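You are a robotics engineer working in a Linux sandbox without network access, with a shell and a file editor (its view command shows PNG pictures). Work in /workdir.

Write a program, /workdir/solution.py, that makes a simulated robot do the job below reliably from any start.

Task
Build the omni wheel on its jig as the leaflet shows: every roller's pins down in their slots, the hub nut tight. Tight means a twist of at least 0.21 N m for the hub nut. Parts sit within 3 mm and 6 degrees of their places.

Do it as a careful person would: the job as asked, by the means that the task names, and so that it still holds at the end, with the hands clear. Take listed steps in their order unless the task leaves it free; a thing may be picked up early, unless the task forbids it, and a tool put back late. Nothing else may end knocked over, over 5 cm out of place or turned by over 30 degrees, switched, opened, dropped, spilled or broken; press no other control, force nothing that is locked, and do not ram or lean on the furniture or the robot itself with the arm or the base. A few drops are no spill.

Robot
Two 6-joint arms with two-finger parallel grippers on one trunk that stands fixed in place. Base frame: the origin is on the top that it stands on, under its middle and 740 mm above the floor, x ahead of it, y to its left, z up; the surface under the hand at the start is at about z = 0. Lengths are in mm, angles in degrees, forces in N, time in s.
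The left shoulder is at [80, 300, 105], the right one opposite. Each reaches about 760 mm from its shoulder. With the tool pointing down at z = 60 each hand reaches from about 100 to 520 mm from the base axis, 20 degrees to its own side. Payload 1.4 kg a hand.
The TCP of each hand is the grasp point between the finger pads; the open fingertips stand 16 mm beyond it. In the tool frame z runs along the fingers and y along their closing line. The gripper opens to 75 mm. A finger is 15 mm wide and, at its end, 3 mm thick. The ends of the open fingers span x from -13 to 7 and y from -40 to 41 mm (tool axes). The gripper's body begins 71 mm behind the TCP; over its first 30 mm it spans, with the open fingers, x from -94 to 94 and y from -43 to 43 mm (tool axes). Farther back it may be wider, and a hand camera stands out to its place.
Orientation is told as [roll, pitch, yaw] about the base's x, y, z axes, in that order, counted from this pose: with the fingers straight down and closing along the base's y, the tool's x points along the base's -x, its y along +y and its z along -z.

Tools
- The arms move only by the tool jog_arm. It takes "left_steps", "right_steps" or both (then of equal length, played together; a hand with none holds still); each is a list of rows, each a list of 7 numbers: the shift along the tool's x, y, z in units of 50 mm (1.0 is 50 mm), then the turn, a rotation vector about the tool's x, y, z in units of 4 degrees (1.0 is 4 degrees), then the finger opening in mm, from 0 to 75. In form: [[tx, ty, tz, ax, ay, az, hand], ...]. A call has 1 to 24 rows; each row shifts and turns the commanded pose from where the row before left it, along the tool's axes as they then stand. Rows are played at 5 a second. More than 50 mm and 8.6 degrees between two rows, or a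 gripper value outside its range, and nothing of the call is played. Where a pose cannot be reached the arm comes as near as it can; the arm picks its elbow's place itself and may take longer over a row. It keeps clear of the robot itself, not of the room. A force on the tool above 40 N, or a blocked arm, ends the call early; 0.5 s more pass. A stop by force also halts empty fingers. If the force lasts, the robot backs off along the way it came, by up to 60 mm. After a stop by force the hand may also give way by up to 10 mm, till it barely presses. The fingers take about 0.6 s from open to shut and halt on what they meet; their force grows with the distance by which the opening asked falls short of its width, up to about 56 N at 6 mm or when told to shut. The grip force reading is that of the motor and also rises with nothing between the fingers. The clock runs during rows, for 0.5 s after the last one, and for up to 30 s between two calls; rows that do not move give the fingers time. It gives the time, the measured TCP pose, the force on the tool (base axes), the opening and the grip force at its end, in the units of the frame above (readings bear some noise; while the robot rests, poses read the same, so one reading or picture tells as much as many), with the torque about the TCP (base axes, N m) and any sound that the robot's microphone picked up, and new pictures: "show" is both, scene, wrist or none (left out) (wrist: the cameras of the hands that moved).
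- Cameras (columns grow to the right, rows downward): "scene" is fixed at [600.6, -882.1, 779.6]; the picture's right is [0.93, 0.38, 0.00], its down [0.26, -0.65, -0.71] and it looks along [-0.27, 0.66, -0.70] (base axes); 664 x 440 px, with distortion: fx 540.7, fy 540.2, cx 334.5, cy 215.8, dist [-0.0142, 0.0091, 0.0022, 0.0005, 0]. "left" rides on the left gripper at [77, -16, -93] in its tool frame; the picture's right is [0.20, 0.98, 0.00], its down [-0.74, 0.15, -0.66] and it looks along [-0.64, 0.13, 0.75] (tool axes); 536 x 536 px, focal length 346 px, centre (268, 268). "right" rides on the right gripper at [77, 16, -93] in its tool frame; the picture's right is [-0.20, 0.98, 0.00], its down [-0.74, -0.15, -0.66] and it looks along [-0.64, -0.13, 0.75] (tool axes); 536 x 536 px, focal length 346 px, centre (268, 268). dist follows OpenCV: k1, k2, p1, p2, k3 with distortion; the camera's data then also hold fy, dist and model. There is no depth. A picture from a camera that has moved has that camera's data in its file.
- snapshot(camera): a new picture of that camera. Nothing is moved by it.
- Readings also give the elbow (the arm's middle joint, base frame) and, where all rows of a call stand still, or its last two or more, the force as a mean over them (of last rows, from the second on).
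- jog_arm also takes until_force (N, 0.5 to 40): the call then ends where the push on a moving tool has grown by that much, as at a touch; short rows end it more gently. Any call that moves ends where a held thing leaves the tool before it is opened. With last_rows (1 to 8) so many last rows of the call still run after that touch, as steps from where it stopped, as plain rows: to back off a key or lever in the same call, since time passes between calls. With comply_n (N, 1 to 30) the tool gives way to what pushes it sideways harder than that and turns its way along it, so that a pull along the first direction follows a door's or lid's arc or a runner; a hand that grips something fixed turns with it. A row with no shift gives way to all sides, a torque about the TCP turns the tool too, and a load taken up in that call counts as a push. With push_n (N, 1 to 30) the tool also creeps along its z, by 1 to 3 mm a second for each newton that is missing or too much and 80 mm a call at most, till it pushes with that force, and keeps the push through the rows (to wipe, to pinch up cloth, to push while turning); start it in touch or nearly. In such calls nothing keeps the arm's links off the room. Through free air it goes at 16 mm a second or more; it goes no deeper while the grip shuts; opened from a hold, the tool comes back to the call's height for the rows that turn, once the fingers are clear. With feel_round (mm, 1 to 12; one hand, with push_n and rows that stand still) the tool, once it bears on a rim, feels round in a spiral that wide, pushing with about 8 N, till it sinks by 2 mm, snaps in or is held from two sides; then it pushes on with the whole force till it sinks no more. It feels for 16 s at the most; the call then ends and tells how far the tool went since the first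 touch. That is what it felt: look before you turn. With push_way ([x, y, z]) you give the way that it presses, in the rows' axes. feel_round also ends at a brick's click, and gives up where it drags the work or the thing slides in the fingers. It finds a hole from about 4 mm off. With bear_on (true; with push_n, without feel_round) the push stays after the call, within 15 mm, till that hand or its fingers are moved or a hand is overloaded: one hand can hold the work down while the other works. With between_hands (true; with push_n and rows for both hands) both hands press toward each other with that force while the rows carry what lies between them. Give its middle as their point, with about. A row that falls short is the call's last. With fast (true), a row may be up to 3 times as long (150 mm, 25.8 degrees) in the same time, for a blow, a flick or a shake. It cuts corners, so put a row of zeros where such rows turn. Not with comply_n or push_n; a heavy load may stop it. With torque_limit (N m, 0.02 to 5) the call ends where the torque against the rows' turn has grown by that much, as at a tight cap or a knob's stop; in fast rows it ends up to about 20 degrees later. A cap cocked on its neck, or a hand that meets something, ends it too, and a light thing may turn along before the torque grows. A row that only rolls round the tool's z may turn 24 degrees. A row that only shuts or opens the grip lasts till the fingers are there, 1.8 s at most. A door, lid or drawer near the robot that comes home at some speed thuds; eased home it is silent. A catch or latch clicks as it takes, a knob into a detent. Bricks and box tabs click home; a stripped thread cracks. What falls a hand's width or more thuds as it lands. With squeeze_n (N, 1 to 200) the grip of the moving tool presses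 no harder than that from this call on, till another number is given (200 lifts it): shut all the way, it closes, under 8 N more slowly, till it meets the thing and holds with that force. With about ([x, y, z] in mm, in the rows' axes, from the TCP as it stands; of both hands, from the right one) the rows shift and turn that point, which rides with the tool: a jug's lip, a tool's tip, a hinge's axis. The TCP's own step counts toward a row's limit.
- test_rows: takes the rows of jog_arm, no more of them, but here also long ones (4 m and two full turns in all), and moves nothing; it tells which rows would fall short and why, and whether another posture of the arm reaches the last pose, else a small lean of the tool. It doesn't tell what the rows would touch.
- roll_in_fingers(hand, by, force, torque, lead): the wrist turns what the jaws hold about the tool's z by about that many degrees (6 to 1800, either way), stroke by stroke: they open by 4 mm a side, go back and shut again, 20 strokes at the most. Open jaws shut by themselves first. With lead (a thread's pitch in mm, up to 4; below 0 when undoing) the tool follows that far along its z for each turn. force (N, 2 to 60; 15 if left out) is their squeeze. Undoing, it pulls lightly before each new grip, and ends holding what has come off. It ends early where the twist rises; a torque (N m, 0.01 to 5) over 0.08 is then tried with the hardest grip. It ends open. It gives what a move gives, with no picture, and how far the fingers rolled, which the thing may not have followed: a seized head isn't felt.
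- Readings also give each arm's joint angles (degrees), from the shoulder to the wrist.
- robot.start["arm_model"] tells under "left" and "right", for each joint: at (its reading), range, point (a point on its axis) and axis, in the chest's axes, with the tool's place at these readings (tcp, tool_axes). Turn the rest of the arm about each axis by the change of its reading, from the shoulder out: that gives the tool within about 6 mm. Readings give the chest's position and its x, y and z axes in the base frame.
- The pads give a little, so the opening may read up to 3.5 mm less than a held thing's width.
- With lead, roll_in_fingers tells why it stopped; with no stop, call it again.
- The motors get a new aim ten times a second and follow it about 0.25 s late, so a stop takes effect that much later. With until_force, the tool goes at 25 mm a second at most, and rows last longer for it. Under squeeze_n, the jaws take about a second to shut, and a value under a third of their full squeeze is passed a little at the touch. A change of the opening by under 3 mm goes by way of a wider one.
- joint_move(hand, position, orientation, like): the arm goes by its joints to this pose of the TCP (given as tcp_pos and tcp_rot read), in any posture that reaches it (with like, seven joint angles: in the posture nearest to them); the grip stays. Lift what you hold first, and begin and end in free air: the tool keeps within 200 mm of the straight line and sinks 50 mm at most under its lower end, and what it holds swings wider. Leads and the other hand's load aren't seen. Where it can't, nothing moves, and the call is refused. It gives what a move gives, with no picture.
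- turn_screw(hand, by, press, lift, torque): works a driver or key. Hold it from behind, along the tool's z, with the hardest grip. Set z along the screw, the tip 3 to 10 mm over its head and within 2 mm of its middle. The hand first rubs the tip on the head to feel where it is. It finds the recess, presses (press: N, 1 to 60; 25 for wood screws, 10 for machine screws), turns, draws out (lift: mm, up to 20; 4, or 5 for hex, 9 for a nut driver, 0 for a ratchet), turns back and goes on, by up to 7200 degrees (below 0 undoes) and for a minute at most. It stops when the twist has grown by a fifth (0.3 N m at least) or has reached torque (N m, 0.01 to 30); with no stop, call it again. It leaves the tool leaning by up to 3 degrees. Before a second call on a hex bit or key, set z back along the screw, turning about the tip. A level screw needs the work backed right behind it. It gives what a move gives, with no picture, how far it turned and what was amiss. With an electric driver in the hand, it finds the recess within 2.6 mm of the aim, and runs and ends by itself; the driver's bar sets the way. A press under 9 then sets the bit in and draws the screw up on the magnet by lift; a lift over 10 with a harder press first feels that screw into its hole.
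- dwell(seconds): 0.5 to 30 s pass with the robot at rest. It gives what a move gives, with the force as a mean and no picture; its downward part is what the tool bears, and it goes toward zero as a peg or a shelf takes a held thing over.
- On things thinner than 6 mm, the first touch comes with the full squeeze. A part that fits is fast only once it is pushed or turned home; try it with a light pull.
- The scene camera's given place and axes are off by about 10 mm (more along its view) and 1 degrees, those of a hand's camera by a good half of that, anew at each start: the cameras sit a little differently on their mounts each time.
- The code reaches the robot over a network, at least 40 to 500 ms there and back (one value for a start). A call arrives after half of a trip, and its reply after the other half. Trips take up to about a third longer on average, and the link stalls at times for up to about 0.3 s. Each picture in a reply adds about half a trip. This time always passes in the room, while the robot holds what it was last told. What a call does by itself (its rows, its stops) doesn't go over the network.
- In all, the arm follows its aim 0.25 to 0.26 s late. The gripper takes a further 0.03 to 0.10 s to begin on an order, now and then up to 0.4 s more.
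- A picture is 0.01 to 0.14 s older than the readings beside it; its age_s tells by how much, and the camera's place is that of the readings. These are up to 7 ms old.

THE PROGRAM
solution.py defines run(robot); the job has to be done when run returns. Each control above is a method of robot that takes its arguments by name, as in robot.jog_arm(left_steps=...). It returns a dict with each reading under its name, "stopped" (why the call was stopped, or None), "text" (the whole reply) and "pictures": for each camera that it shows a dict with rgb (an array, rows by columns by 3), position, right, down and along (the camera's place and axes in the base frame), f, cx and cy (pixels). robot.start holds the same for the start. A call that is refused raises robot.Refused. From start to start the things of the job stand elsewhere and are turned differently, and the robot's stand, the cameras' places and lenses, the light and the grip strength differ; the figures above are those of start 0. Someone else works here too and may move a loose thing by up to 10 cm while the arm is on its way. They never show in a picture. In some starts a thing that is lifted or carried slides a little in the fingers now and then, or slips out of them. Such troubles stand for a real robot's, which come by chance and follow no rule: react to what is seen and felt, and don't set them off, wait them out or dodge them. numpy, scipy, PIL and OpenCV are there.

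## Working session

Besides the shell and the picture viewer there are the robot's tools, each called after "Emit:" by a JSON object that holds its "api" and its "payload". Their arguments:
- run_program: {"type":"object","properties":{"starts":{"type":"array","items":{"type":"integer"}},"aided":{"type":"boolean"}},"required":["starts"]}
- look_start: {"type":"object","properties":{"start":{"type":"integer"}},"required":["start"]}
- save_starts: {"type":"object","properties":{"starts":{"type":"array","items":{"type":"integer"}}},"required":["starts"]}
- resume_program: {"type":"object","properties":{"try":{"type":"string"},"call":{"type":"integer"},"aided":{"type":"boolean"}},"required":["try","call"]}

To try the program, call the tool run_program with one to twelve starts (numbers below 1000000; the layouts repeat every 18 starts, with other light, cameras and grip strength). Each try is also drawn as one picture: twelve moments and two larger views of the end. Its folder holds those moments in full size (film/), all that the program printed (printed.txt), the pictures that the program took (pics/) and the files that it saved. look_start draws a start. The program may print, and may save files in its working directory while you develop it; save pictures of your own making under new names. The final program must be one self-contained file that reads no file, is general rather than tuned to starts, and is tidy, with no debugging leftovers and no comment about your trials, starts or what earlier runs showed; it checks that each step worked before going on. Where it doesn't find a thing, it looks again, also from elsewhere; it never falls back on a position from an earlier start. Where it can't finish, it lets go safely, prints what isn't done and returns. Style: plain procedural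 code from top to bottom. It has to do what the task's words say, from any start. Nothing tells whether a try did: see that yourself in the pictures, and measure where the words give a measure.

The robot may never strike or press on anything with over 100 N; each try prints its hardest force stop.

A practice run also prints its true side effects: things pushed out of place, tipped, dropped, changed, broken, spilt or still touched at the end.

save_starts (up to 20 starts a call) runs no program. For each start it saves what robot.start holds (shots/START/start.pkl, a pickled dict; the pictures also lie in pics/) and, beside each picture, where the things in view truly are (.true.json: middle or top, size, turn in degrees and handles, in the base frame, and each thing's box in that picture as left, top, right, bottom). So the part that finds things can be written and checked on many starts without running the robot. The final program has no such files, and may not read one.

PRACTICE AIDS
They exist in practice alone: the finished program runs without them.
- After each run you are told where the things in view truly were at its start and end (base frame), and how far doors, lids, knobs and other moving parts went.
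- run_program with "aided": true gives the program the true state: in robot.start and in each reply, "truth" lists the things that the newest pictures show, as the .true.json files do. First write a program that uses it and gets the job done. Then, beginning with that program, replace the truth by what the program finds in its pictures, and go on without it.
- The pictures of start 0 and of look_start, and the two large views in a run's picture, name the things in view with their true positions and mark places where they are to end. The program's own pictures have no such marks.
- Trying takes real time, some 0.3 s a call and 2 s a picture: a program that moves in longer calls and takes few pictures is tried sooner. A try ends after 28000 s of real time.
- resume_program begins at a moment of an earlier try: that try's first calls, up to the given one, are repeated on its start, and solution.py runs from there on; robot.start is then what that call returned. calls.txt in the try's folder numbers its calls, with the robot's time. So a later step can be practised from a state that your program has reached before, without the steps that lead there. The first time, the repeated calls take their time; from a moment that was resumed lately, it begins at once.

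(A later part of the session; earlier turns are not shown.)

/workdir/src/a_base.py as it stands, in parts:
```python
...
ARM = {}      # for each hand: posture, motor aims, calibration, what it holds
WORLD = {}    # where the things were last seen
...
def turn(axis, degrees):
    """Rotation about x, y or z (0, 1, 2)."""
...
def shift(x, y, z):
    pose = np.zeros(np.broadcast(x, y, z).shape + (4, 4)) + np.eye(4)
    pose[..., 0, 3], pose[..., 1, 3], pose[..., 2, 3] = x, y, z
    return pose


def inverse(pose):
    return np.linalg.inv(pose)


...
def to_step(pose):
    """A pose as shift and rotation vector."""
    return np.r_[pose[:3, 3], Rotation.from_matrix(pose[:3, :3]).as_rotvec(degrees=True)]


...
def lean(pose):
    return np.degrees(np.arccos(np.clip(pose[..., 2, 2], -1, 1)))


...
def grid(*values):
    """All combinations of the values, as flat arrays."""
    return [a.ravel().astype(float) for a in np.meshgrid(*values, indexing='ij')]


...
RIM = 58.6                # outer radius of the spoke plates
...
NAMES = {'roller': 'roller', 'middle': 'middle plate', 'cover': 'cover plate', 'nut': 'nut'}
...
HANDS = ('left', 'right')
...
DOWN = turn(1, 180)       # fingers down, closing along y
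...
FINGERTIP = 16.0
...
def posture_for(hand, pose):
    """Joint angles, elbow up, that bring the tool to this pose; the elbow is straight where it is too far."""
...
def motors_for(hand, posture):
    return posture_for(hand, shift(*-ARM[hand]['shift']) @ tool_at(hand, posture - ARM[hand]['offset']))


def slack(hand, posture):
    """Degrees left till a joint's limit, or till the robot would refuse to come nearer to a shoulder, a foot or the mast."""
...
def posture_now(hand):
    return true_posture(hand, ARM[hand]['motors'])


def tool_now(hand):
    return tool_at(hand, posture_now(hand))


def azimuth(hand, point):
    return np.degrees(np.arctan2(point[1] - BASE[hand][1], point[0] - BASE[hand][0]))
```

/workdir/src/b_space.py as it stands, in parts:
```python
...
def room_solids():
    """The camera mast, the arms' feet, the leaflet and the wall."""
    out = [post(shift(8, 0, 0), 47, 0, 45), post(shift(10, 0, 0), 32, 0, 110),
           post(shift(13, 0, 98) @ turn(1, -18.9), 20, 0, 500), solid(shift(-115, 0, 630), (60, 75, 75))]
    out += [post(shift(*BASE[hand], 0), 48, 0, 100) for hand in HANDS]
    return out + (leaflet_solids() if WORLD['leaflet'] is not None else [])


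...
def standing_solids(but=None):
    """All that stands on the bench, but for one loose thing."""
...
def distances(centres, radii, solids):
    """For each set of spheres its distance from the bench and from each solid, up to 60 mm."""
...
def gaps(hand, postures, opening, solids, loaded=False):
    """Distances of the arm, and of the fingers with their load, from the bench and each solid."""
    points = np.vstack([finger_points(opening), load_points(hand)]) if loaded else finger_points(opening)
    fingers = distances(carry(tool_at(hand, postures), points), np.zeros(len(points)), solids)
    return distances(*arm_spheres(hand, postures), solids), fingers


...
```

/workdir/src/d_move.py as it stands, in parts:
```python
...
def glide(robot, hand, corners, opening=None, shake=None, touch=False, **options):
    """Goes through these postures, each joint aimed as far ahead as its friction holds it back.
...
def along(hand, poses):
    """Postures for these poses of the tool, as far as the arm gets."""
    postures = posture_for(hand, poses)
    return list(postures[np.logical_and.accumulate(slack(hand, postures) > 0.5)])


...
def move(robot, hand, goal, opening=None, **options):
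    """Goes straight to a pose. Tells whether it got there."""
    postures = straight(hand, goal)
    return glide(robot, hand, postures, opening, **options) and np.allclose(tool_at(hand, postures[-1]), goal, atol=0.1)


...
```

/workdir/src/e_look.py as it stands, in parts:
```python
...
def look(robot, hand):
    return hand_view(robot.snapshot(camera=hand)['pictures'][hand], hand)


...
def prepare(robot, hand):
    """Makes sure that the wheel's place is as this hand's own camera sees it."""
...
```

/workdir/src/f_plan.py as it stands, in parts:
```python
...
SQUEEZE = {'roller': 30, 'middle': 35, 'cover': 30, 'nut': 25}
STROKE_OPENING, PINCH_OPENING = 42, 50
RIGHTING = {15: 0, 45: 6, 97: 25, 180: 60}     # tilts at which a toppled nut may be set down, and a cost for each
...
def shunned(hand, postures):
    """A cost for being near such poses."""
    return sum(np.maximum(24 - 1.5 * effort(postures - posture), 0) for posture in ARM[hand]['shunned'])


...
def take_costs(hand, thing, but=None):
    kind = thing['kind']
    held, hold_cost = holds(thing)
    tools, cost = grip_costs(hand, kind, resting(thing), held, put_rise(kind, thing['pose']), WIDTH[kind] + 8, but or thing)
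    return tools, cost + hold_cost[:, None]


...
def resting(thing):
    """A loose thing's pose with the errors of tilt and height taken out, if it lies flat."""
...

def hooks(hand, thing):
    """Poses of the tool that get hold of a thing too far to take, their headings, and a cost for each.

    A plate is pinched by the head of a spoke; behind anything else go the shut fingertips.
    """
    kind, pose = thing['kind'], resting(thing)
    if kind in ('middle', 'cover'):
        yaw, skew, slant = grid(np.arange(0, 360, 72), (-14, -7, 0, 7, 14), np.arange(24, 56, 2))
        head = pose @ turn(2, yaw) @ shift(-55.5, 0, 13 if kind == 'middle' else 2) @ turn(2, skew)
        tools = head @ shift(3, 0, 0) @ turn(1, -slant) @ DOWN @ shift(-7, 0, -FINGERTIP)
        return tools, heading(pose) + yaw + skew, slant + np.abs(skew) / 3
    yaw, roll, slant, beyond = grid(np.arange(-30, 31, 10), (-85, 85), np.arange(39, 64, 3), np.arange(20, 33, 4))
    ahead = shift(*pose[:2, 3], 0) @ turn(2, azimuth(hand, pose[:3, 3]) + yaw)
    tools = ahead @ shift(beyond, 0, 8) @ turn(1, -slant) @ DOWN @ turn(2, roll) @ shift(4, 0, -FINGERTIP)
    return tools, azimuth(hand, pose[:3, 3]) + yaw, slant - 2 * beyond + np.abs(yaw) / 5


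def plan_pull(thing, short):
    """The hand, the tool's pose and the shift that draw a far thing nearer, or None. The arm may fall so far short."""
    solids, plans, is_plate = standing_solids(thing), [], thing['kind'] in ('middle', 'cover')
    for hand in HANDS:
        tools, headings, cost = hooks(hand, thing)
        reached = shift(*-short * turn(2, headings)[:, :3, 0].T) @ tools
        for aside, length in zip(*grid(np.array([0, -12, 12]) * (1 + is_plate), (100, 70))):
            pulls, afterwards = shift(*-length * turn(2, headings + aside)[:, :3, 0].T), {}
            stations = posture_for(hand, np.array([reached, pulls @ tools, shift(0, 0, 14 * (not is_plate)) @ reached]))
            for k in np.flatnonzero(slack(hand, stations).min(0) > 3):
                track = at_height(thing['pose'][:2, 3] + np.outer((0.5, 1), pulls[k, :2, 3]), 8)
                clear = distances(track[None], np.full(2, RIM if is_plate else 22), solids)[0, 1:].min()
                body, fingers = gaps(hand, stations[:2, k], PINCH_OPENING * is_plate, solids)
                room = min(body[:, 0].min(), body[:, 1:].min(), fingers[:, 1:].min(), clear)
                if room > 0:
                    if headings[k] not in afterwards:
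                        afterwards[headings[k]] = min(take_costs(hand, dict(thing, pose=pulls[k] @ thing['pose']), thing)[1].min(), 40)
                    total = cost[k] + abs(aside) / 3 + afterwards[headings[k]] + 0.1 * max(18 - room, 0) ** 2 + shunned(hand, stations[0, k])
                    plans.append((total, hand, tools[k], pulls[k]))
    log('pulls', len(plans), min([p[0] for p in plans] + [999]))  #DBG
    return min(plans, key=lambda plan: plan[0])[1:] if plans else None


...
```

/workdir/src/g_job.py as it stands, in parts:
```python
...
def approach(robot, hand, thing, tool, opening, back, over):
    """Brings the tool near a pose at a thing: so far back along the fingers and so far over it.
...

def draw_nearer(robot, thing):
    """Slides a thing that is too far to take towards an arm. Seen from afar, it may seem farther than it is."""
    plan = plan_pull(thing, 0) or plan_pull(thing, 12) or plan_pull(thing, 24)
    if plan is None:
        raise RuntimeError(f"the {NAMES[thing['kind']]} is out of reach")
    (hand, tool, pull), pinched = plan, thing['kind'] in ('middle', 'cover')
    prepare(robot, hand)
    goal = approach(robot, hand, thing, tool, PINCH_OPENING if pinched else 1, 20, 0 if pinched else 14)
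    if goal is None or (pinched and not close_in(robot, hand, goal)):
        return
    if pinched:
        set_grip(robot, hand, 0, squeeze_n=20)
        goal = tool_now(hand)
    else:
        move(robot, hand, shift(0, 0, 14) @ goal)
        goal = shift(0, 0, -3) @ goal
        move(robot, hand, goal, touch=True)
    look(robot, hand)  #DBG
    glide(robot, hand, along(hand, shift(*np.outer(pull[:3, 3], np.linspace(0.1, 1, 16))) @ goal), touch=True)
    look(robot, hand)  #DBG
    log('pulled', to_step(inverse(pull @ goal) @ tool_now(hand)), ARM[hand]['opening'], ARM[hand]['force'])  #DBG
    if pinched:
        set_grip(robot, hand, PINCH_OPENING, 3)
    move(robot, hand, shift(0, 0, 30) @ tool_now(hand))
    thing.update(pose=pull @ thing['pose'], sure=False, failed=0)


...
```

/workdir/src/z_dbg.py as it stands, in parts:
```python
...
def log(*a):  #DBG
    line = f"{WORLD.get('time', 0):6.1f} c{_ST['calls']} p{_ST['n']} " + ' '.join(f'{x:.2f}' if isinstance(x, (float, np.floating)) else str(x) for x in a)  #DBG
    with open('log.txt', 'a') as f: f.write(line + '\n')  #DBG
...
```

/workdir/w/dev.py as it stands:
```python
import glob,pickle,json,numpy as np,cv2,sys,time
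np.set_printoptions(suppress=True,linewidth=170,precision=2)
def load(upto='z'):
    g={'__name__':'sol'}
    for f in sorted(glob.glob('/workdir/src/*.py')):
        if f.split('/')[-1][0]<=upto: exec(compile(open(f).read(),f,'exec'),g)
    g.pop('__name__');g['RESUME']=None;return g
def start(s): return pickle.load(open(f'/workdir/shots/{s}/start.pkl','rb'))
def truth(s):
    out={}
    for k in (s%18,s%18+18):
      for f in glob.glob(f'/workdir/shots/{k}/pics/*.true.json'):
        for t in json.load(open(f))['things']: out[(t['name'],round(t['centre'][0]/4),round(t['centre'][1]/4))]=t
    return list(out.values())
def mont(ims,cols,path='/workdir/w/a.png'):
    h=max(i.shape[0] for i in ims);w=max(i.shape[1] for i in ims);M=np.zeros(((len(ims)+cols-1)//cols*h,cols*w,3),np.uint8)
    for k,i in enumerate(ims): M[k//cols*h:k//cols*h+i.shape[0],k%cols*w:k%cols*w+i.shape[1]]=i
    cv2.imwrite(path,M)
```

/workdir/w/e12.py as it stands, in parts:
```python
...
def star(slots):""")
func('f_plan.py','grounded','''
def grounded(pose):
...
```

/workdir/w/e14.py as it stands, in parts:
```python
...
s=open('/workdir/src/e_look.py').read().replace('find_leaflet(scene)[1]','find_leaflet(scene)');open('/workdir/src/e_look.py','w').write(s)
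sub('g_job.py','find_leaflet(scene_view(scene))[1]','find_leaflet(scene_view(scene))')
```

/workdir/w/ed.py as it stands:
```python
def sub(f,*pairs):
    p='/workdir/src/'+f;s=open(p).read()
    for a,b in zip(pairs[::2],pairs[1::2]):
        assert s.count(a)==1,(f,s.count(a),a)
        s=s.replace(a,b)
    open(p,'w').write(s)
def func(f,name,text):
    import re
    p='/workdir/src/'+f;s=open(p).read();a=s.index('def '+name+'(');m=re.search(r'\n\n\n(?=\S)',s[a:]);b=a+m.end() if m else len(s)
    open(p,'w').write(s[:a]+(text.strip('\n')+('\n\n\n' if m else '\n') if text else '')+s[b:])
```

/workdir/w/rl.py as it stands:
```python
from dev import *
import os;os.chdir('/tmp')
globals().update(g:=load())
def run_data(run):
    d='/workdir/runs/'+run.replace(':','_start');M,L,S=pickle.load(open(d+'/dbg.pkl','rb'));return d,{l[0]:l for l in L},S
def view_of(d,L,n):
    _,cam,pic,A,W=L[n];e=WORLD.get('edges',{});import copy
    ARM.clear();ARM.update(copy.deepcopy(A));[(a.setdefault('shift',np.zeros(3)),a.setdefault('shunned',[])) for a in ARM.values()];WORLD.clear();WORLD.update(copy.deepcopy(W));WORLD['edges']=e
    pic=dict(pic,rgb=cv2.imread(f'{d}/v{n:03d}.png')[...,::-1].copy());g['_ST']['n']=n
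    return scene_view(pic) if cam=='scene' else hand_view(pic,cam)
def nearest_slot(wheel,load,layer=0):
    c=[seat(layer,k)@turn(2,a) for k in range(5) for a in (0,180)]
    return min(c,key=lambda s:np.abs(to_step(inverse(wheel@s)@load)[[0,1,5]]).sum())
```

View /workdir/w/a.png

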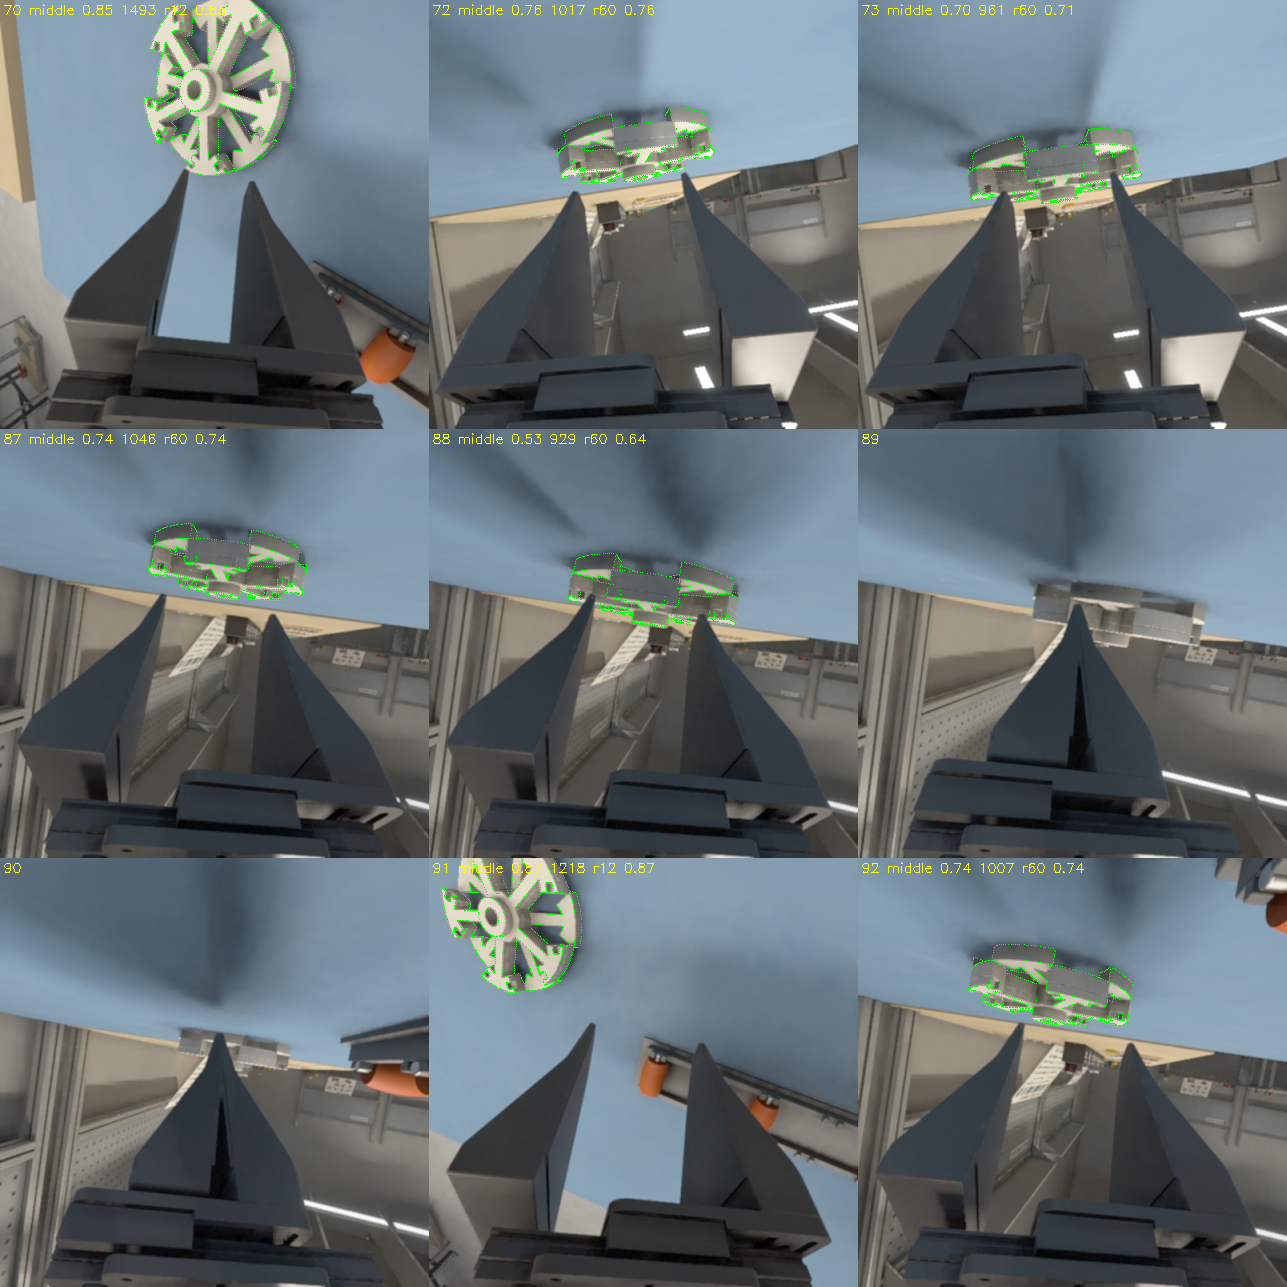

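View /workdir/w/b.png

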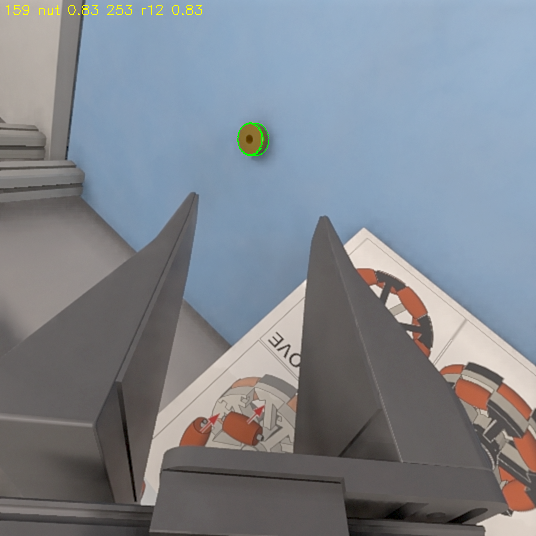

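```bash
cd /workdir/w; cat > t1.py <<'E'
from rl import *
A,W,S_=pickle.load(open('/workdir/runs/040_start123/cp384.pkl','rb'))
ARM.update(A);WORLD.update(W)
d,L,S=run_data('040:123'); 
print(to_step(WORLD['leaflet']), to_step(WORLD['wheel']))
for h in HANDS: print(h,ARM[h]['offset'],ARM[h]['shift'],ARM[h]['shunned'])
for t in WORLD['loose']: print(t['kind'],to_step(t['pose']),t['sure'])
print([to_step(c)[:2] for c in WORLD['cradles']])
thing=[t for t in WORLD['loose'] if t['kind']=='nut'][0]
solids=standing_solids(thing)
hand='left'
tools,headings,cost=hooks(hand,thing)
st=posture_for(hand,tools)
sl=slack(hand,st)
print((sl>3).sum(),len(sl))
ok=np.flatnonzero(sl>3)
if len(ok):
  body,f=gaps(hand,st[ok],0,solids)
  for i,k in enumerate(ok[:40]): print(st[k].round(),round(sl[k],1),body[i].argmin(),body[i].min().round(),f[i,1:].argmin()+1,f[i,1:].min().round())
else:
  for k in np.argsort(-sl)[:10]: print(st[k].round(), motors_for(hand,st[k]).round(), sl[k])
print(len(solids), len(room_solids()))
E
python3 t1.py
```

```text
[413.0 249.0   0.0   0.0   0.0  -5.0] [402.5  39.0   0.0   0.0   0.0  -0.8]
left [-0.0  0.2 -0.0 -0.5 -1.8 -1.7] [-2.2 -3.9  1.1] [array([-71.9,  32.0,  85.5,  58.7,   3.3,  40.5]), array([-42.5,  -8.8, 131.2,  44.6,   7.5,  29.4])]
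right [0.1 0.4 0.2 1.3 1.3 1.2] [5.9 2.1 0.8] []
nut [747.9 243.6  -0.7   1.4  -1.6   0.0] True
[array([ 327.3, -115.4]), array([ 374.5, -135.0]), array([647.5, -99.9]), array([ 601.2, -108.1]), array([ 555.8, -116.6]), array([ 510.5, -125.1]), array([ 465.5, -133.5]), array([200.6, -70.2]), array([243.2, -87.2]), array([ 285.8, -104.7])]
230 504
[ -2.0  71.0  33.0  32.0  23.0 108.0] 8.2 7 -27.0 1 60.0
[ -3.0  74.0  29.0  34.0  23.0 108.0] 4.7 7 -25.0 1 60.0
[ -2.0  67.0  43.0  23.0  25.0 107.0] 9.1 7 -33.0 1 60.0
[ -2.0  69.0  40.0  25.0  25.0 107.0] 9.3 7 -32.0 1 60.0
[ -3.0  71.0  37.0  26.0  24.0 107.0] 9.5 7 -30.0 1 60.0
[ -3.0  73.0  33.0  28.0  24.0 106.0] 9.6 7 -28.0 1 60.0
[ -2.0  65.0  50.0  16.0  26.0 106.0] 10.2 7 -39.0 1 60.0
[ -2.0  66.0  48.0  17.0  26.0 106.0] 10.4 7 -38.0 1 60.0
[ -2.0  68.0  45.0  18.0  26.0 105.0] 10.5 7 -36.0 1 60.0
[ -2.0  69.0  43.0  19.0  26.0 105.0] 10.7 7 -34.0 1 60.0
[ -2.0  63.0  56.0   9.0  27.0 105.0] 11.4 7 -46.0 1 60.0
[ -2.0  65.0  54.0   9.0  27.0 104.0] 11.6 7 -44.0 1 60.0
[ -2.0  66.0  52.0  10.0  27.0 104.0] 11.7 7 -42.0 1 60.0
[ -2.0  67.0  49.0  12.0  27.0 104.0] 11.9 7 -40.0 1 60.0
[ -1.0  63.0  60.0   2.0  29.0 103.0] 12.8 7 -52.0 7 53.0
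[ -1.0  63.0  58.0   3.0  28.0 103.0] 12.9 7 -50.0 1 60.0
[ -2.0  64.0  57.0   4.0  28.0 103.0] 13.1 7 -48.0 1 60.0
[ -2.0  66.0  54.0   5.0  28.0 103.0] 13.2 7 -47.0 1 60.0
[ -1.0  62.0  64.0  -5.0  30.0 102.0] 14.2 7 -58.0 7 51.0
[ -1.0  63.0  62.0  -4.0  29.0 102.0] 14.3 7 -56.0 1 60.0
[ -1.0  64.0  61.0  -3.0  29.0 102.0] 14.5 7 -54.0 1 60.0
[ -2.0  65.0  59.0  -2.0  29.0 101.0] 14.6 7 -53.0 1 60.0
[  3.0  75.0  33.0  18.0  23.0 -69.0] 8.9 7 -67.0 1 60.0
[  4.0  72.0  41.0  10.0  24.0 -70.0] 18.8 7 -73.0 1 60.0
[  3.0  74.0  38.0  11.0  24.0 -70.0] 14.9 7 -72.0 1 60.0
[  3.0  76.0  34.0  13.0  24.0 -70.0] 10.2 7 -71.0 1 60.0
[  3.0  79.0  28.0  16.0  24.0 -70.0] 3.4 7 -70.0 1 60.0
[  4.0  71.0  47.0   2.0  25.0 -71.0] 25.1 7 -79.0 9 60.0
[  4.0  72.0  44.0   4.0  25.0 -71.0] 22.2 7 -78.0 1 60.0
[  3.0  74.0  41.0   5.0  25.0 -71.0] 18.8 7 -77.0 1 60.0
[  3.0  75.0  38.0   7.0  25.0 -71.0] 14.9 7 -77.0 1 60.0
[-5.0 68.0 40.0 26.0 15.0 99.0] 17.3 7 -9.0 1 60.0
[-5.0 70.0 36.0 28.0 15.0 99.0] 13.6 7 -8.0 1 60.0
[-5.0 73.0 31.0 30.0 15.0 99.0] 8.1 7 -7.0 1 60.0
[-4.0 65.0 48.0 17.0 16.0 98.0] 17.9 7 -14.0 1 60.0
[-4.0 67.0 45.0 19.0 16.0 98.0] 18.0 7 -13.0 1 60.0
[-5.0 68.0 42.0 20.0 15.0 98.0] 18.1 7 -12.0 1 60.0
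[-5.0 70.0 39.0 22.0 15.0 98.0] 16.6 7 -11.0 1 60.0
[-4.0 63.0 55.0 10.0 17.0 97.0] 18.6 7 -20.0 1 60.0
[-4.0 64.0 52.0 11.0 16.0 97.0] 18.7 7 -19.0 1 60.0
67 9
```

```bash
cd /workdir; python3 - <<'E'
import pickle,numpy as np
s=pickle.load(open('shots/5/start.pkl','rb'))
import pprint
np.set_printoptions(precision=3,suppress=True)
pprint.pprint(s['arm_model']['left'],width=200)
E
for s in 5 23 41 59 77 95 15 33 51 69 87 105; do for f in runs/0*_start$s/log.txt; do n=$(grep -c pulled $f); m=$(grep -c "pulls" $f); [ "$m" -gt 0 ] && echo $f pulled $n pulls $m $(grep calib $f | cut -d' ' -f4- | cut -c1-90 | tr '\n' ' '); done; done
```

```text
{'at': [0.53, 24.69, 0.0, 75.32, 81.35, 89.52, 0.55],
 'axis': [[0.0, 0.0, -1.0], [0.0093, 1.0, 0.0], [0.0, 0.0, 0.0], [0.0093, 1.0, 0.0], [0.0093, 1.0, 0.0], [0.9997, -0.0093, -0.0238], [0.0239, 0.0081, 0.9997]],
 'point': [[60.0, 300.0, -40.9], [80.0, 299.8, 0.0], [80.0, 299.8, 0.0], [190.3, 298.8, 239.9], [442.0, 296.4, 256.4], [479.7, 296.1, 181.5], [439.3, 296.2, 147.1]],
 'range': [[-148.0, 173.0], [-88.0, 118.0], [0.0, 0.0], [2.0, 175.0], [-88.0, 88.0], [2.0, 178.0], [-118.0, 118.0]],
 'slides': [False, False, False, False, False, False, False],
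 'tcp': [392.2, 295.1, 17.2],
 'tool_axes': [[-0.9997, -0.0003, 0.0239], [-0.0005, 1.0, -0.0081], [-0.0239, -0.0081, -0.9997]]}
runs/015_start5/log.txt pulled 0 pulls 1 c24 p6 calib right [-0.0 0.8 -0.9 1.1 -0.7 0.7 -5.0 3.7 -0.7] [[ 0.3 -0.2 -0.6 1.0 -0 p38 calib left [ 0.0 0.0 0.3 -3.0 0.4 0.6 -1.8 -16.5 -0.6] [[-0.3 -0.5 -0.5 0
runs/016_start23/log.txt pulled 2 pulls 7 c15 p6 calib right [-0.0 0.9 -1.3 1.4 -0.7 0.6 -4.8 4.6 -0.5] [[ 0.1 0.4 -0.3 0.7 -0 p54 calib left [ 0.0 0.0 0.1 -2.9 0.4 0.3 -3.0 -16.1 -0.6] [[-0.1 -0.4 -0.5 -0
runs/019_start41/log.txt pulled 1 pulls 4 c17 p7 calib right 5 [-0.0 0.1 -0.1 1.0 -0.6 0.7] [ 3.8 -2.1 -0.7] [400.6 -38.8 0.0 c28 p12 calib left 5 [ 0.1 0.3 0.2 -3.3 0.4 0.6] [-13.0 0.7 3.1] [399.8 -41.0 0.
runs/020_start59/log.txt pulled 1 pulls 2 c17 p7 calib right 5 [-0.0 0.3 0.0 0.8 -0.6 0.8] [ 3.4 -2.3 1.0] [400.1 -38.7 0.0 c28 p12 calib left 5 [ 0.0 0.3 0.0 -3.0 0.4 0.4] [-12.5 0.7 1.3] [399.8 -40.4 0.
runs/022_start77/log.txt pulled 1 pulls 2 c17 p7 calib right 5 [-0.0 0.2 -0.1 1.0 -0.6 0.9] [ 3.6 -2.2 -0.2] [400.3 -38.6 0.0 c28 p12 calib left 5 [ 0.0 0.2 0.2 -3.1 0.3 0.5] [-12.4 0.6 2.5] [400.0 -40.5 0.
runs/024_start95/log.txt pulled 3 pulls 4 c17 p7 calib right 5 [-0.0 0.2 -0.0 1.0 -0.6 0.7] [ 3.8 -2.3 0.1] [400.1 -38.7 0.0 c29 p12 calib left 5 [ 0.1 0.4 -0.1 -3.0 0.4 0.7] [-13.2 0.4 1.4] [399.6 -41.3 0.
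runs/016_start33/log.txt pulled 1 pulls 1 c15 p6 calib left [-0.0 1.3 -1.7 0.0 -1.7 -1.6 7.1 0.9 1.8] [[-0.0 -1.2 -0.0 -1.1 0. p37 calib right [ 0.0 0.6 -0.1 1.2 1.4 1.4 -2.4 -9.7 -1.6] [[-0.5 0.3 -1.4 1.0 0.7
runs/019_start51/log.txt pulled 1 pulls 1 c17 p7 calib left 5 [-0.0 0.4 -0.0 -0.7 -1.9 -2.2] [-3.0 -3.7 2.5] [402.9 37.6 0.0 c29 p12 calib right 5 [0.1 0.4 0.2 1.2 1.5 1.3] [5.6 2.6 0.1] [403.1 41.7 0.0 0.0 0
runs/020_start69/log.txt pulled 1 pulls 1 c17 p7 calib left 5 [-0.0 0.2 0.1 -0.6 -1.9 -1.8] [-2.3 -3.8 1.5] [402.7 37.8 0.0 c29 p12 calib right 5 [0.2 0.2 0.3 1.2 1.1 0.9] [5.6 0.1 0.1] [401.4 39.8 0.0 0.0 0
runs/022_start87/log.txt pulled 1 pulls 1 c17 p7 calib left 5 [-0.0 0.2 0.1 -0.6 -1.8 -1.8] [-2.3 -3.7 1.6] [402.8 38.1 0.0 c29 p12 calib right 5 [ 0.1 0.3 -0.0 1.5 1.6 1.6] [ 6.1 2.9 -0.8] [403.3 40.7 0.0
runs/035_start105/log.txt pulled 1 pulls 1 c17 p7 calib left 5 [-0.0 0.4 0.0 -0.7 -1.9 -1.8] [-3.2 -3.8 2.6] [402.6 37.4 0.0 c29 p12 calib right 5 [0.0 0.1 0.0 1.6 1.5 1.3] [ 6.7 2.7 -2.1] [402.8 40.5 0.0 0.0
```

```bash
cd /workdir/w; for r in 035_start105 022_start87 020_start69 019_start51; do awk '/CHECKPOINT nut/{f=1} f' ../runs/$r/log.txt | head -14 | cut -c1-170; echo; done; cat > t1.py <<'E'
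from rl import *
import glob
for r in '035_start105 022_start87 020_start69 019_start51 040_start123'.split():
    f=sorted(glob.glob(f'/workdir/runs/{r}/cp*.pkl'),key=lambda x:int(x.split('cp')[-1][:-4]))[-1]
    A,W,S_=pickle.load(open(f,'rb'));print(r,to_step(W['leaflet']))
print([t for t in truth(15) if 'lea' in t['name'] or 'nut' in t['name']])
E
python3 t1.py; grep -n "def find_leaflet" -A32 ../src/c_see.py
```

```text
 690.2 c361 p151 CHECKPOINT nut cpu 69
 690.2 c361 p151 travel left [ -5.0  25.0  69.0  47.0   0.0 -36.0] 3
 695.0 c363 p152 collar 2.13 0 -5.40
 695.0 c363 p152 PLAN nut inf [749.6 244.0  -3.3] 0
 695.0 c363 p152 pulls 13 18.53
 695.0 c363 p152 travel left [  -9.0   58.0   55.0   18.0  -27.0 -107.0] 2
 704.4 c365 p153 collar 1.08 0 -19.00
 704.4 c365 p153 take nut [ -0.7 -18.8 -40.9   0.4   0.2  -0.5] at [744.2 242.5   2.0] [0.0 0.0 1.0]
 707.0 c367 p154 collar 0.77 0 -18.40
 707.0 c367 p154 take nut [  0.5 -15.4 -30.5   0.3   0.1  -0.2] at [743.8 242.7   2.0] [0.0 0.0 1.0]
 717.0 c372 p156 pulled [-0.5 -3.9  1.1  0.6 -0.1 -0.5] 0.10 [0.7 0.4 1.1]
 719.8 c373 p156 CHECKPOINT nut cpu 74
 719.8 c373 p156 travel left [  -6.0   44.0   40.0   72.0    2.0 -104.0] 1
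 723.0 c375 p157 collar 3.22 0 -24.00

 575.5 c366 p155 CHECKPOINT nut cpu 40
 575.5 c366 p155 travel left [ -6.0  23.0  72.0  45.0  -0.0 -18.0] 3
 579.2 c368 p156 PLAN nut inf [746.8 244.3  -0.8] 0
 579.2 c368 p156 pulls 13 21.86
 579.2 c368 p156 travel left [  -8.0   60.0   49.0   25.0  -25.0 -108.0] 3
 588.0 c370 p157 take nut [ -3.3 -12.0 -42.7   0.1   0.2  -0.1] at [744.4 241.3   1.5] [0.0 0.0 1.0]
 590.0 c372 p158 take nut [  0.8 -14.8 -31.4   0.3   0.2  -0.3] at [744.3 243.3   1.5] [0.0 0.0 1.0]
 598.5 c377 p160 pulled [-2.5 -3.8  1.6  0.5 -0.1 -0.5] 0.10 [ 1.6 -0.3  0.2]
 600.6 c378 p160 CHECKPOINT nut cpu 44
 600.6 c378 p160 travel left [  -7.0   43.0   41.0   71.0    2.0 -104.0] 1
 603.4 c380 p161 PLAN nut 9.19 [667.3 184.9   2.0] 0
 603.4 c380 p161 travel left [-10.0  48.0  59.0  34.0   1.0   1.0] 1
 608.1 c382 p162 take nut [ -6.7   2.4 -46.7  -0.1   0.4  -0.1] at [665.3 184.2  -0.2] [0.0 0.0 1.0]
 610.6 c384 p163 take nut [-6.7  0.3 -8.4 -0.0 -0.1 -0.1] at [665.3 185.0   0.6] [0.0 0.0 1.0]

 579.0 c366 p145 CHECKPOINT nut cpu 41
 579.0 c366 p145 travel left [  -4.0   45.0   27.0   77.0    1.0 -107.0] 3
 584.9 c368 p146 PLAN nut inf [746.0 243.5   1.0] 0
 584.9 c368 p146 pulls 15 17.94
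 584.9 c368 p146 travel left [  -8.0   59.0   50.0   25.0  -25.0 -108.0] 2
 593.3 c370 p147 take nut [ -9.1 -16.8 -45.7   0.3  -0.2  -0.4] at [744.2 239.5   1.9] [0.0 0.0 1.0]
 595.2 c372 p148 take nut [ -1.7 -19.9 -33.8   0.5  -0.0  -0.5] at [743.8 240.6   1.0] [0.0 0.0 1.0]
 603.8 c377 p150 pulled [-0.3 -4.1  1.5  0.8 -0.1 -0.5] 0.10 [-1.3  0.0  1.1]
 605.9 c378 p150 CHECKPOINT nut cpu 45
 605.9 c378 p150 travel left [  -7.0   43.0   40.0   73.0    2.0 -104.0] 1
 608.7 c380 p151 PLAN nut 9.34 [667.8 186.9   2.4] 0
 608.7 c380 p151 travel left [-10.0  48.0  58.0  34.0   1.0   1.0] 1
 613.3 c382 p152 take nut [ -3.4   1.8 -44.1  -0.2   0.5  -0.1] at [665.8 185.9   0.3] [0.0 0.0 1.0]
 615.6 c384 p153 take nut [-8.9  0.3 -7.8 -0.2 -0.2 -0.2] at [665.3 186.1  -0.1] [0.0 0.0 1.0]

 586.0 c383 p160 CHECKPOINT nut cpu 39
 586.0 c383 p160 travel left [ -6.0  25.0  68.0  47.0  -0.0 -18.0] 3
 589.9 c385 p161 PLAN nut inf [747.0 245.1  -1.2] 0
 589.9 c385 p161 pulls 7 26.31
 589.9 c385 p161 travel left [  -8.0   60.0   49.0   25.0  -25.0 -108.0] 2
 598.4 c387 p162 take nut [ -1.8 -14.2 -43.0   0.1   0.1  -0.0] at [744.4 241.8   1.3] [0.0 0.0 1.0]
 600.4 c389 p163 take nut [  1.0 -12.1 -29.7   0.2  -0.0  -0.2] at [743.9 242.3   0.8] [0.0 0.0 1.0]
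 609.0 c394 p165 pulled [-0.2 -5.6  0.2  0.9  0.2 -0.7] 0.00 [-1.1  0.4  0.2]
 611.1 c395 p165 CHECKPOINT nut cpu 43
 611.1 c395 p165 travel left [  -6.0   42.0   42.0   71.0    2.0 -104.0] 1
 614.0 c397 p166 PLAN nut 9.48 [671.5 188.9   1.1] 0
 614.0 c397 p166 travel left [-10.0  49.0  57.0  35.0   1.0   2.0] 1
 618.6 c399 p167 take nut [ -9.7   2.2 -46.2  -0.1  -0.1  -0.0] at [667.9 187.6  -0.0] [0.0 0.0 1.0]
 620.9 c401 p168 take nut [-8.7 -0.6 -8.5 -0.0 -0.3 -0.1] at [667.7 188.2  -0.0] [0.0 0.0 1.0]

035_start105 [404.0 255.0   0.0   0.0   0.0  -4.0]
369:def find_leaflet(view):
370-    """Pose of the leaflet, from its print and the blue bench top about it: the middle of its front edge, y pointing to the wall."""
371-    blur = (2 * int(view['focal'][0] / 110) + 1,) * 2
372-    view['print'] = np.clip(cv2.blur(view['orange'], blur) * 5, 0, 1)
373-    view['ink'] = np.clip(cv2.blur(1 - np.maximum(view['light'], view['bench']), blur) * 2, 0, 1)
374-    view['paper'] = cv2.dilate(view['light'], np.ones((3, 3), np.uint8))
375-    row, gutters = np.linspace(-195, 195, 27), [-198, -100, 0, 198]
376-    marks = [('bench', -25, row, 2), ('bench', -8, row, 2), ('bench', 8, row, -2), ('bench', 15, [-228, 228], 1),
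377-             ('paper', 8, row, 1), ('paper', 115, row, 1), ('paper', 250, row[13:], 0.5),
378-             ('paper', 60, gutters, 0.7), ('paper', 175, gutters, 0.7), ('ink', 165, [-148, -50], 0.7),
379-             ('ink', 58, [-148, 48, 146], 1), ('print', 58, [48, 125, 170], 1.5), ('print', 170, [-50, 146], 1),
380-             ('print', 170, [-148, 48], -0.5), ('paper', 150, [-232, 232], -0.7), ('paper', 295, row, -0.5)]
381-    marks = [(name, max(z, 0), np.c_[x, np.full(len(x), 0.51 * z if z > 0 else z)], weight) for name, z, x, weight in marks]
382-    x, y = grid(np.arange(-900, 901, 18), np.arange(-790, 430, 18))
383-    top = (np.abs(x) < 600) & (y > -540) & (y < np.where(np.abs(x) > 260, 150, -30))
384-    beyond = (np.abs(x) > 800) | (y < -680) | (y > np.where(np.abs(x) > 180, 300, 20))
385-    bench = [('bench', 0, np.c_[x, y][top], 30), ('bench', 0, np.c_[x, y][beyond], -30)]
386-    _, rough = match(view, (350, 0), 650, 9.0, marks + bench, np.arange(0, 360, 4))[0]
387-    return match(view, rough[:2, 3], 40, 3.0, marks, heading(rough) + np.arange(-8, 9))[0][1]Traceback (most recent call last):
  File "/workdir/w/t1.py", line 4, in <module>
    f=sorted(glob.glob(f'/workdir/runs/{r}/cp*.pkl'),key=lambda x:int(x.split('cp')[-1][:-4]))[-1]
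      ~~~~~~~~~~~~~~~~~~~~~~~~~~~~~~~~~~~~~~~~~~~~~~~~~~~~~~~~~~~~~~~~~~~~~~~~~~~~~~~~~~~~~~~~^^^^
IndexError: list index out of range
```

```bash
cd /workdir/w; python3 - <<'E'
import cv2,numpy as np
ims=[cv2.resize(cv2.imread(f'/workdir/shots/{s}/pics/000_scene.png'),None,fx=1.3,fy=1.3) for s in (15,5)]
cv2.imwrite('a.png',np.vstack(ims))
E
```

```text
(no output)
```

View /workdir/w/a.png

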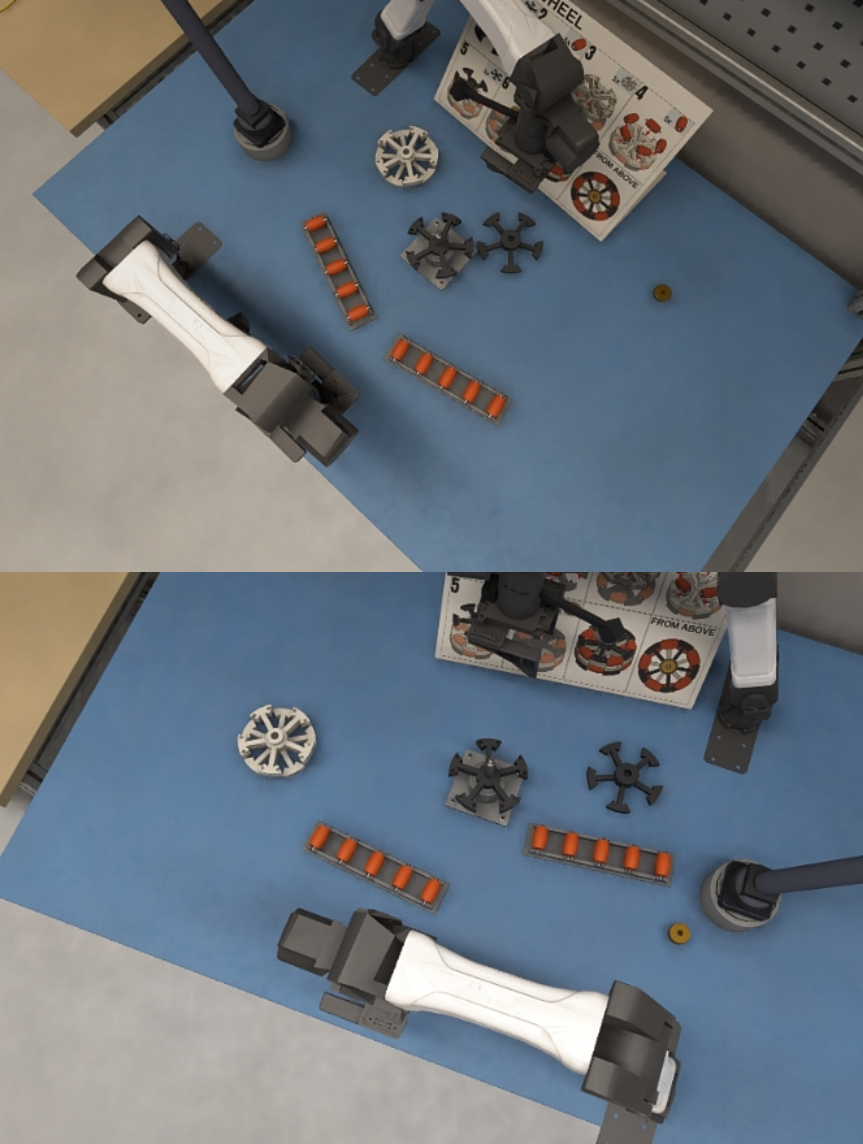

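```bash
cd /workdir/w; cp -r ../src src_bak_1830; cat ed.py; cat > e1.py <<'E'
from ed import *
func('f_plan.py','hooks','''def hooks(hand, thing):
    """Poses of the tool with its shut fingertips behind a thing, their headings, and a cost for each.

    In a plate they go between the spokes, behind the inner corner of a head.
    """
    kind, pose, rolls, slants = thing['kind'], resting(thing), (-85, -65, 65, 85), np.arange(33, 64, 3)
    if kind in ('middle', 'cover'):
        gap, side, skew, roll, slant, beyond = grid(np.arange(0, 360, 72), (-1, 1), (55, 65, 75, 85), rolls, slants, (14, 18))
        start = pose @ turn(2, gap) @ shift(41, 17.3 * side, 8.5 * (kind == 'middle')) @ turn(2, 180 + side * skew)
        cost = np.abs(skew - 68) / 3 + 18 - beyond
    else:
        yaw, roll, slant, beyond = grid(np.arange(-50, 51, 10), rolls, slants, np.arange(20, 33, 4))
        start = shift(*pose[:2, 3], 0) @ turn(2, azimuth(hand, pose[:3, 3]) + yaw)
        cost = np.abs(yaw) / 5 + 2 * (32 - beyond)
    tools = start @ shift(beyond, 0, 8) @ turn(1, -slant) @ DOWN @ turn(2, roll) @ shift(4, 0, -FINGERTIP)
    return tools, np.degrees(np.arctan2(start[:, 1, 0], start[:, 0, 0])), cost + slant + (85 - np.abs(roll)) / 2
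''')
func('f_plan.py','plan_pull','''def plan_pull(thing, short):
    """The hand, the tool's pose and the shift that draw a far thing nearer, or None. The arm may fall so far short."""
    solids, plans, radius = standing_solids(thing), [], RIM + 10 if thing['kind'] in ('middle', 'cover') else 22
    for hand in HANDS:
        tools, headings, costs = hooks(hand, thing)
        reached = shift(*-short * turn(2, headings)[:, :3, 0].T) @ tools
        for aside, length in zip(*grid((0, -12, 12), (100, 70, 40))):
            pulls = shift(*-length * turn(2, headings + aside)[:, :3, 0].T)
            stations = posture_for(hand, np.array([reached, pulls @ tools, shift(0, 0, 14) @ reached]))
            ok = np.flatnonzero(slack(hand, stations).min(0) > 3)
            if len(ok):
                body, fingers = (gap.reshape(2, len(ok), -1).min(0) for gap in gaps(hand, stations[:2, ok].reshape(-1, 6), 0, solids))
                tracks = [*thing['pose'][:2, 3], 8] + pulls[ok, None, :3, 3] * [[0.5], [1]]
                room = np.c_[body, fingers[:, 1:], distances(tracks, np.full(2, radius), solids)[:, 1:]].min(1)
                cost = costs[ok] + abs(aside) / 3 + (100 - length) / 6 + 0.1 * np.maximum(18 - room, 0) ** 2 + shunned(hand, stations[0, ok])
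                for k in np.argsort(np.where(room > 0, cost, np.inf))[:min(4, np.sum(room > 0))]:
                    afterwards = take_costs(hand, dict(thing, pose=pulls[ok[k]] @ thing['pose']), thing)[1].min()
                    plans.append((cost[k] + min(afterwards, 40), hand, tools[ok[k]], pulls[ok[k]]))
    log('pulls', len(plans), min([p[0] for p in plans] + [999]))  #DBG
    return min(plans, key=lambda plan: plan[0])[1:] if plans else None
''')
func('g_job.py','draw_nearer','''def draw_nearer(robot, thing):
    """Slides a thing that is too far to take towards an arm. Seen from afar, it may seem farther than it is."""
    plan = plan_pull(thing, 0) or plan_pull(thing, 12) or plan_pull(thing, 24)
    if plan is None:
        raise RuntimeError(f"the {NAMES[thing['kind']]} is out of reach")
    hand, tool, pull = plan
    prepare(robot, hand)
    goal = approach(robot, hand, thing, tool, 1, 20, 14)
    if goal is None:
        return
    move(robot, hand, shift(0, 0, 14) @ goal)
    goal = shift(0, 0, -3) @ goal
    move(robot, hand, goal, touch=True)
    look(robot, hand); log('hooked', to_step(inverse(goal) @ tool_now(hand)), posture_now(hand), ARM[hand]['force'])  #DBG
    glide(robot, hand, along(hand, shift(*np.outer(pull[:3, 3], np.linspace(0.1, 1, 16))) @ goal), touch=True)
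    look(robot, hand)  #DBG
    log('pulled', pull[:3, 3], to_step(inverse(pull @ goal) @ tool_now(hand)), ARM[hand]['opening'], ARM[hand]['force'])  #DBG
    move(robot, hand, shift(0, 0, 30) @ tool_now(hand))
    thing.update(pose=pull @ thing['pose'], sure=False, failed=0)
''')
sub('f_plan.py','STROKE_OPENING, PINCH_OPENING = 42, 50','STROKE_OPENING = 42')
E
python3 e1.py; cat > t1.py <<'E'
from rl import *
import glob
for cp,kind in (('040_start123/cp384','nut'),('040_start113/cp177','middle'),('040_start113/cp378','middle')):
    A,W,S_=pickle.load(open(f'/workdir/runs/{cp}.pkl','rb'))
    ARM.update(A);WORLD.update(W)
    for h in HANDS: ARM[h]['shunned']=[]
    thing=[t for t in WORLD['loose'] if t['kind']==kind][0]
    P0=thing['pose']
    for rot in ((0,) if kind=='nut' else (0,18,36,54)):
        thing['pose']=P0@turn(2,rot)
        t=time.time();p=plan_pull(thing,0)
        if p is None: print(cp,'none');continue
        h,tool,pull=p;q=posture_for(h,tool);b,f=gaps(h,q[None],0,standing_solids(thing))
        print(cp,thing['pose'][:2,3],h,q,'slant',round(180-lean(tool)),'slack',slack(h,q).round(1),pull[:2,3],'body',b.min().round(),b.argmin(),f'{time.time()-t:.1f}s')
E
python3 t1.py; tail -9 /tmp/log.txt
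```

```text
def sub(f,*pairs):
    p='/workdir/src/'+f;s=open(p).read()
    for a,b in zip(pairs[::2],pairs[1::2]):
        assert s.count(a)==1,(f,s.count(a),a)
        s=s.replace(a,b)
    open(p,'w').write(s)
def func(f,name,text):
    import re
    p='/workdir/src/'+f;s=open(p).read();a=s.index('def '+name+'(');m=re.search(r'\n\n\n(?=\S)',s[a:]);b=a+m.end() if m else len(s)
    open(p,'w').write(s[:a]+(text.strip('\n')+('\n\n\n' if m else '\n') if text else '')+s[b:])
040_start123/cp384 [747.9 243.6] left [ -9.4  71.7  38.2  19.1 -37.5 -91.3] slant 60 slack 16.9 [-81.6 -57.8] body 9.0 7 0.8s
040_start113/cp177 [728.7   6.6] right [23.6 72.3 32.5 24.2 -0.9 84.3] slant 51 slack 12.5 [-90.8 -41.8] body 27.0 7 1.9s
040_start113/cp177 [728.7   6.6] right [ 26.7  69.5  35.5  28.1 -11.9 -95.9] slant 48 slack 15.5 [-73.5 -67.8] body 29.0 6 1.9s
040_start113/cp177 [728.7   6.6] right [23.7 69.2 36.0 28.8 15.4 99.4] slant 48 slack 16.0 [-99.9  -4.7] body 29.0 7 1.8s
040_start113/cp177 [728.7   6.6] right [ 26.6  73.3  30.4  25.4   4.6 -81.3] slant 51 slack 10.4 [-93.5 -35.4] body 28.0 6 1.8s
040_start113/cp378 none
040_start113/cp378 none
040_start113/cp378 none
040_start113/cp378 none
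 641.2 c0 p0 pulls 19 94.73
 321.6 c0 p0 pulls 72 61.27
 321.6 c0 p0 pulls 68 58.21
 321.6 c0 p0 pulls 72 58.21
 321.6 c0 p0 pulls 72 61.03
 761.9 c0 p0 pulls 0 999
 761.9 c0 p0 pulls 0 999
 761.9 c0 p0 pulls 0 999
 761.9 c0 p0 pulls 0 999
```

```bash
cd /workdir/w; sed -n 430,456p ../runs/040_start113/log.txt | cut -c1-200; python3 build.py ../runs/040_start113/cp167.pkl 2>&1 | tail -2; cat build.py
```

```text
 737.9 c367 p144 travel right [28.0 19.0 81.0 73.0 -1.0 99.0] 1
 741.7 c369 p145 travel right [23.0 60.0 44.0 24.0 -3.0 -2.0] 2
 746.2 c371 p146 take middle [  2.1  -7.0 -45.8  -0.6  -0.1  -0.5] at [745.7  22.8   3.2] [ 0.0 -0.0  1.0]
 748.4 c373 p147 take: not where it was
 748.4 c373 p147 SHUN right [23.0 78.4 13.8 35.9 -2.7 -2.1]
 748.4 c373 p147 travel right [29.0 20.0 77.0 76.0 -1.0 99.0] 2
 754.0 c375 p148 SEATED [-1.4 -1.3 -3.2  0.0  4.0 -0.9] 0.86
 754.0 c375 p148 SEATED [ 0.3 -0.3  1.7 -0.0  0.7  0.1] 0.38
 754.0 c375 p148 SEATED [ 1.3 -0.4 -3.3  0.0 -3.6  0.0] 0.83
 754.0 c375 p148 SEATED [ 0.6 -1.1 -2.1  0.0 -3.1  1.0] 0.89
 754.0 c375 p148 SEATED [-0.7 -1.2 -1.6  0.0  0.5 -0.6] 0.89
 754.0 c375 p148 STRAYS roller [array([ 14.5,  45.7,  24.8,  -1.1,  -3.3, -19.6])]
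 754.0 c375 p148 travel right [37.0 28.0 54.0 82.0 -0.0 -1.0] 1
 758.7 c377 p149 SEATED [-0.8 -1.1  0.6 -0.0  1.1  0.7] 0.57
 758.7 c377 p149 SEATED [-0.8 -0.3 -0.1  0.0  1.4 -0.7] 0.64
 758.7 c377 p149 SEATED [-0.3  0.7  0.0  0.0  3.6  0.3] 0.86
 758.7 c377 p149 SEATED [ 0.5  0.6  0.3  0.0 -1.5  0.0] 0.85
 758.7 c377 p149 SEATED [ 0.9 -0.6 -0.6  0.0 -1.1  0.1] 0.76
 758.7 c377 p149 STRAYS roller []
 758.7 c377 p149 CHECKPOINT middle cpu 81
 758.7 c377 p149 PLAN middle inf [ 896.9 -117.1    9.6] 0
 758.7 c377 p149 pulls 0 999
 758.7 c377 p149 pulls 0 999
 758.7 c377 p149 pulls 0 999
 758.7 c377 p149 TROUBLE Traceback (most recent call last):
  File "solution.py", line 2190, in run
    print(f'The wheel is built; the nut took a twist of {build(robot):.2f} N m.')
2233 lines
import glob,sys,re,pickle
final=len(sys.argv)>1 and sys.argv[1]=='final'
src=''.join(open(f).read() for f in sorted(glob.glob('/workdir/src/*.py')))
if final:
    src=''.join(l for l in src.splitlines(True) if not l.rstrip().endswith('#DBG')).rstrip()+'\n'
else:
    res=None
    if len(sys.argv)>1:
        a,w,s=pickle.load(open(sys.argv[1],'rb'));w['edges']={};res=pickle.dumps((a,w,s))
    src+=f'RESUME = {res!r}\n'
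open('/workdir/solution.py','w').write(src);compile(src,'solution.py','exec');print(len(src.splitlines()),'lines')
```

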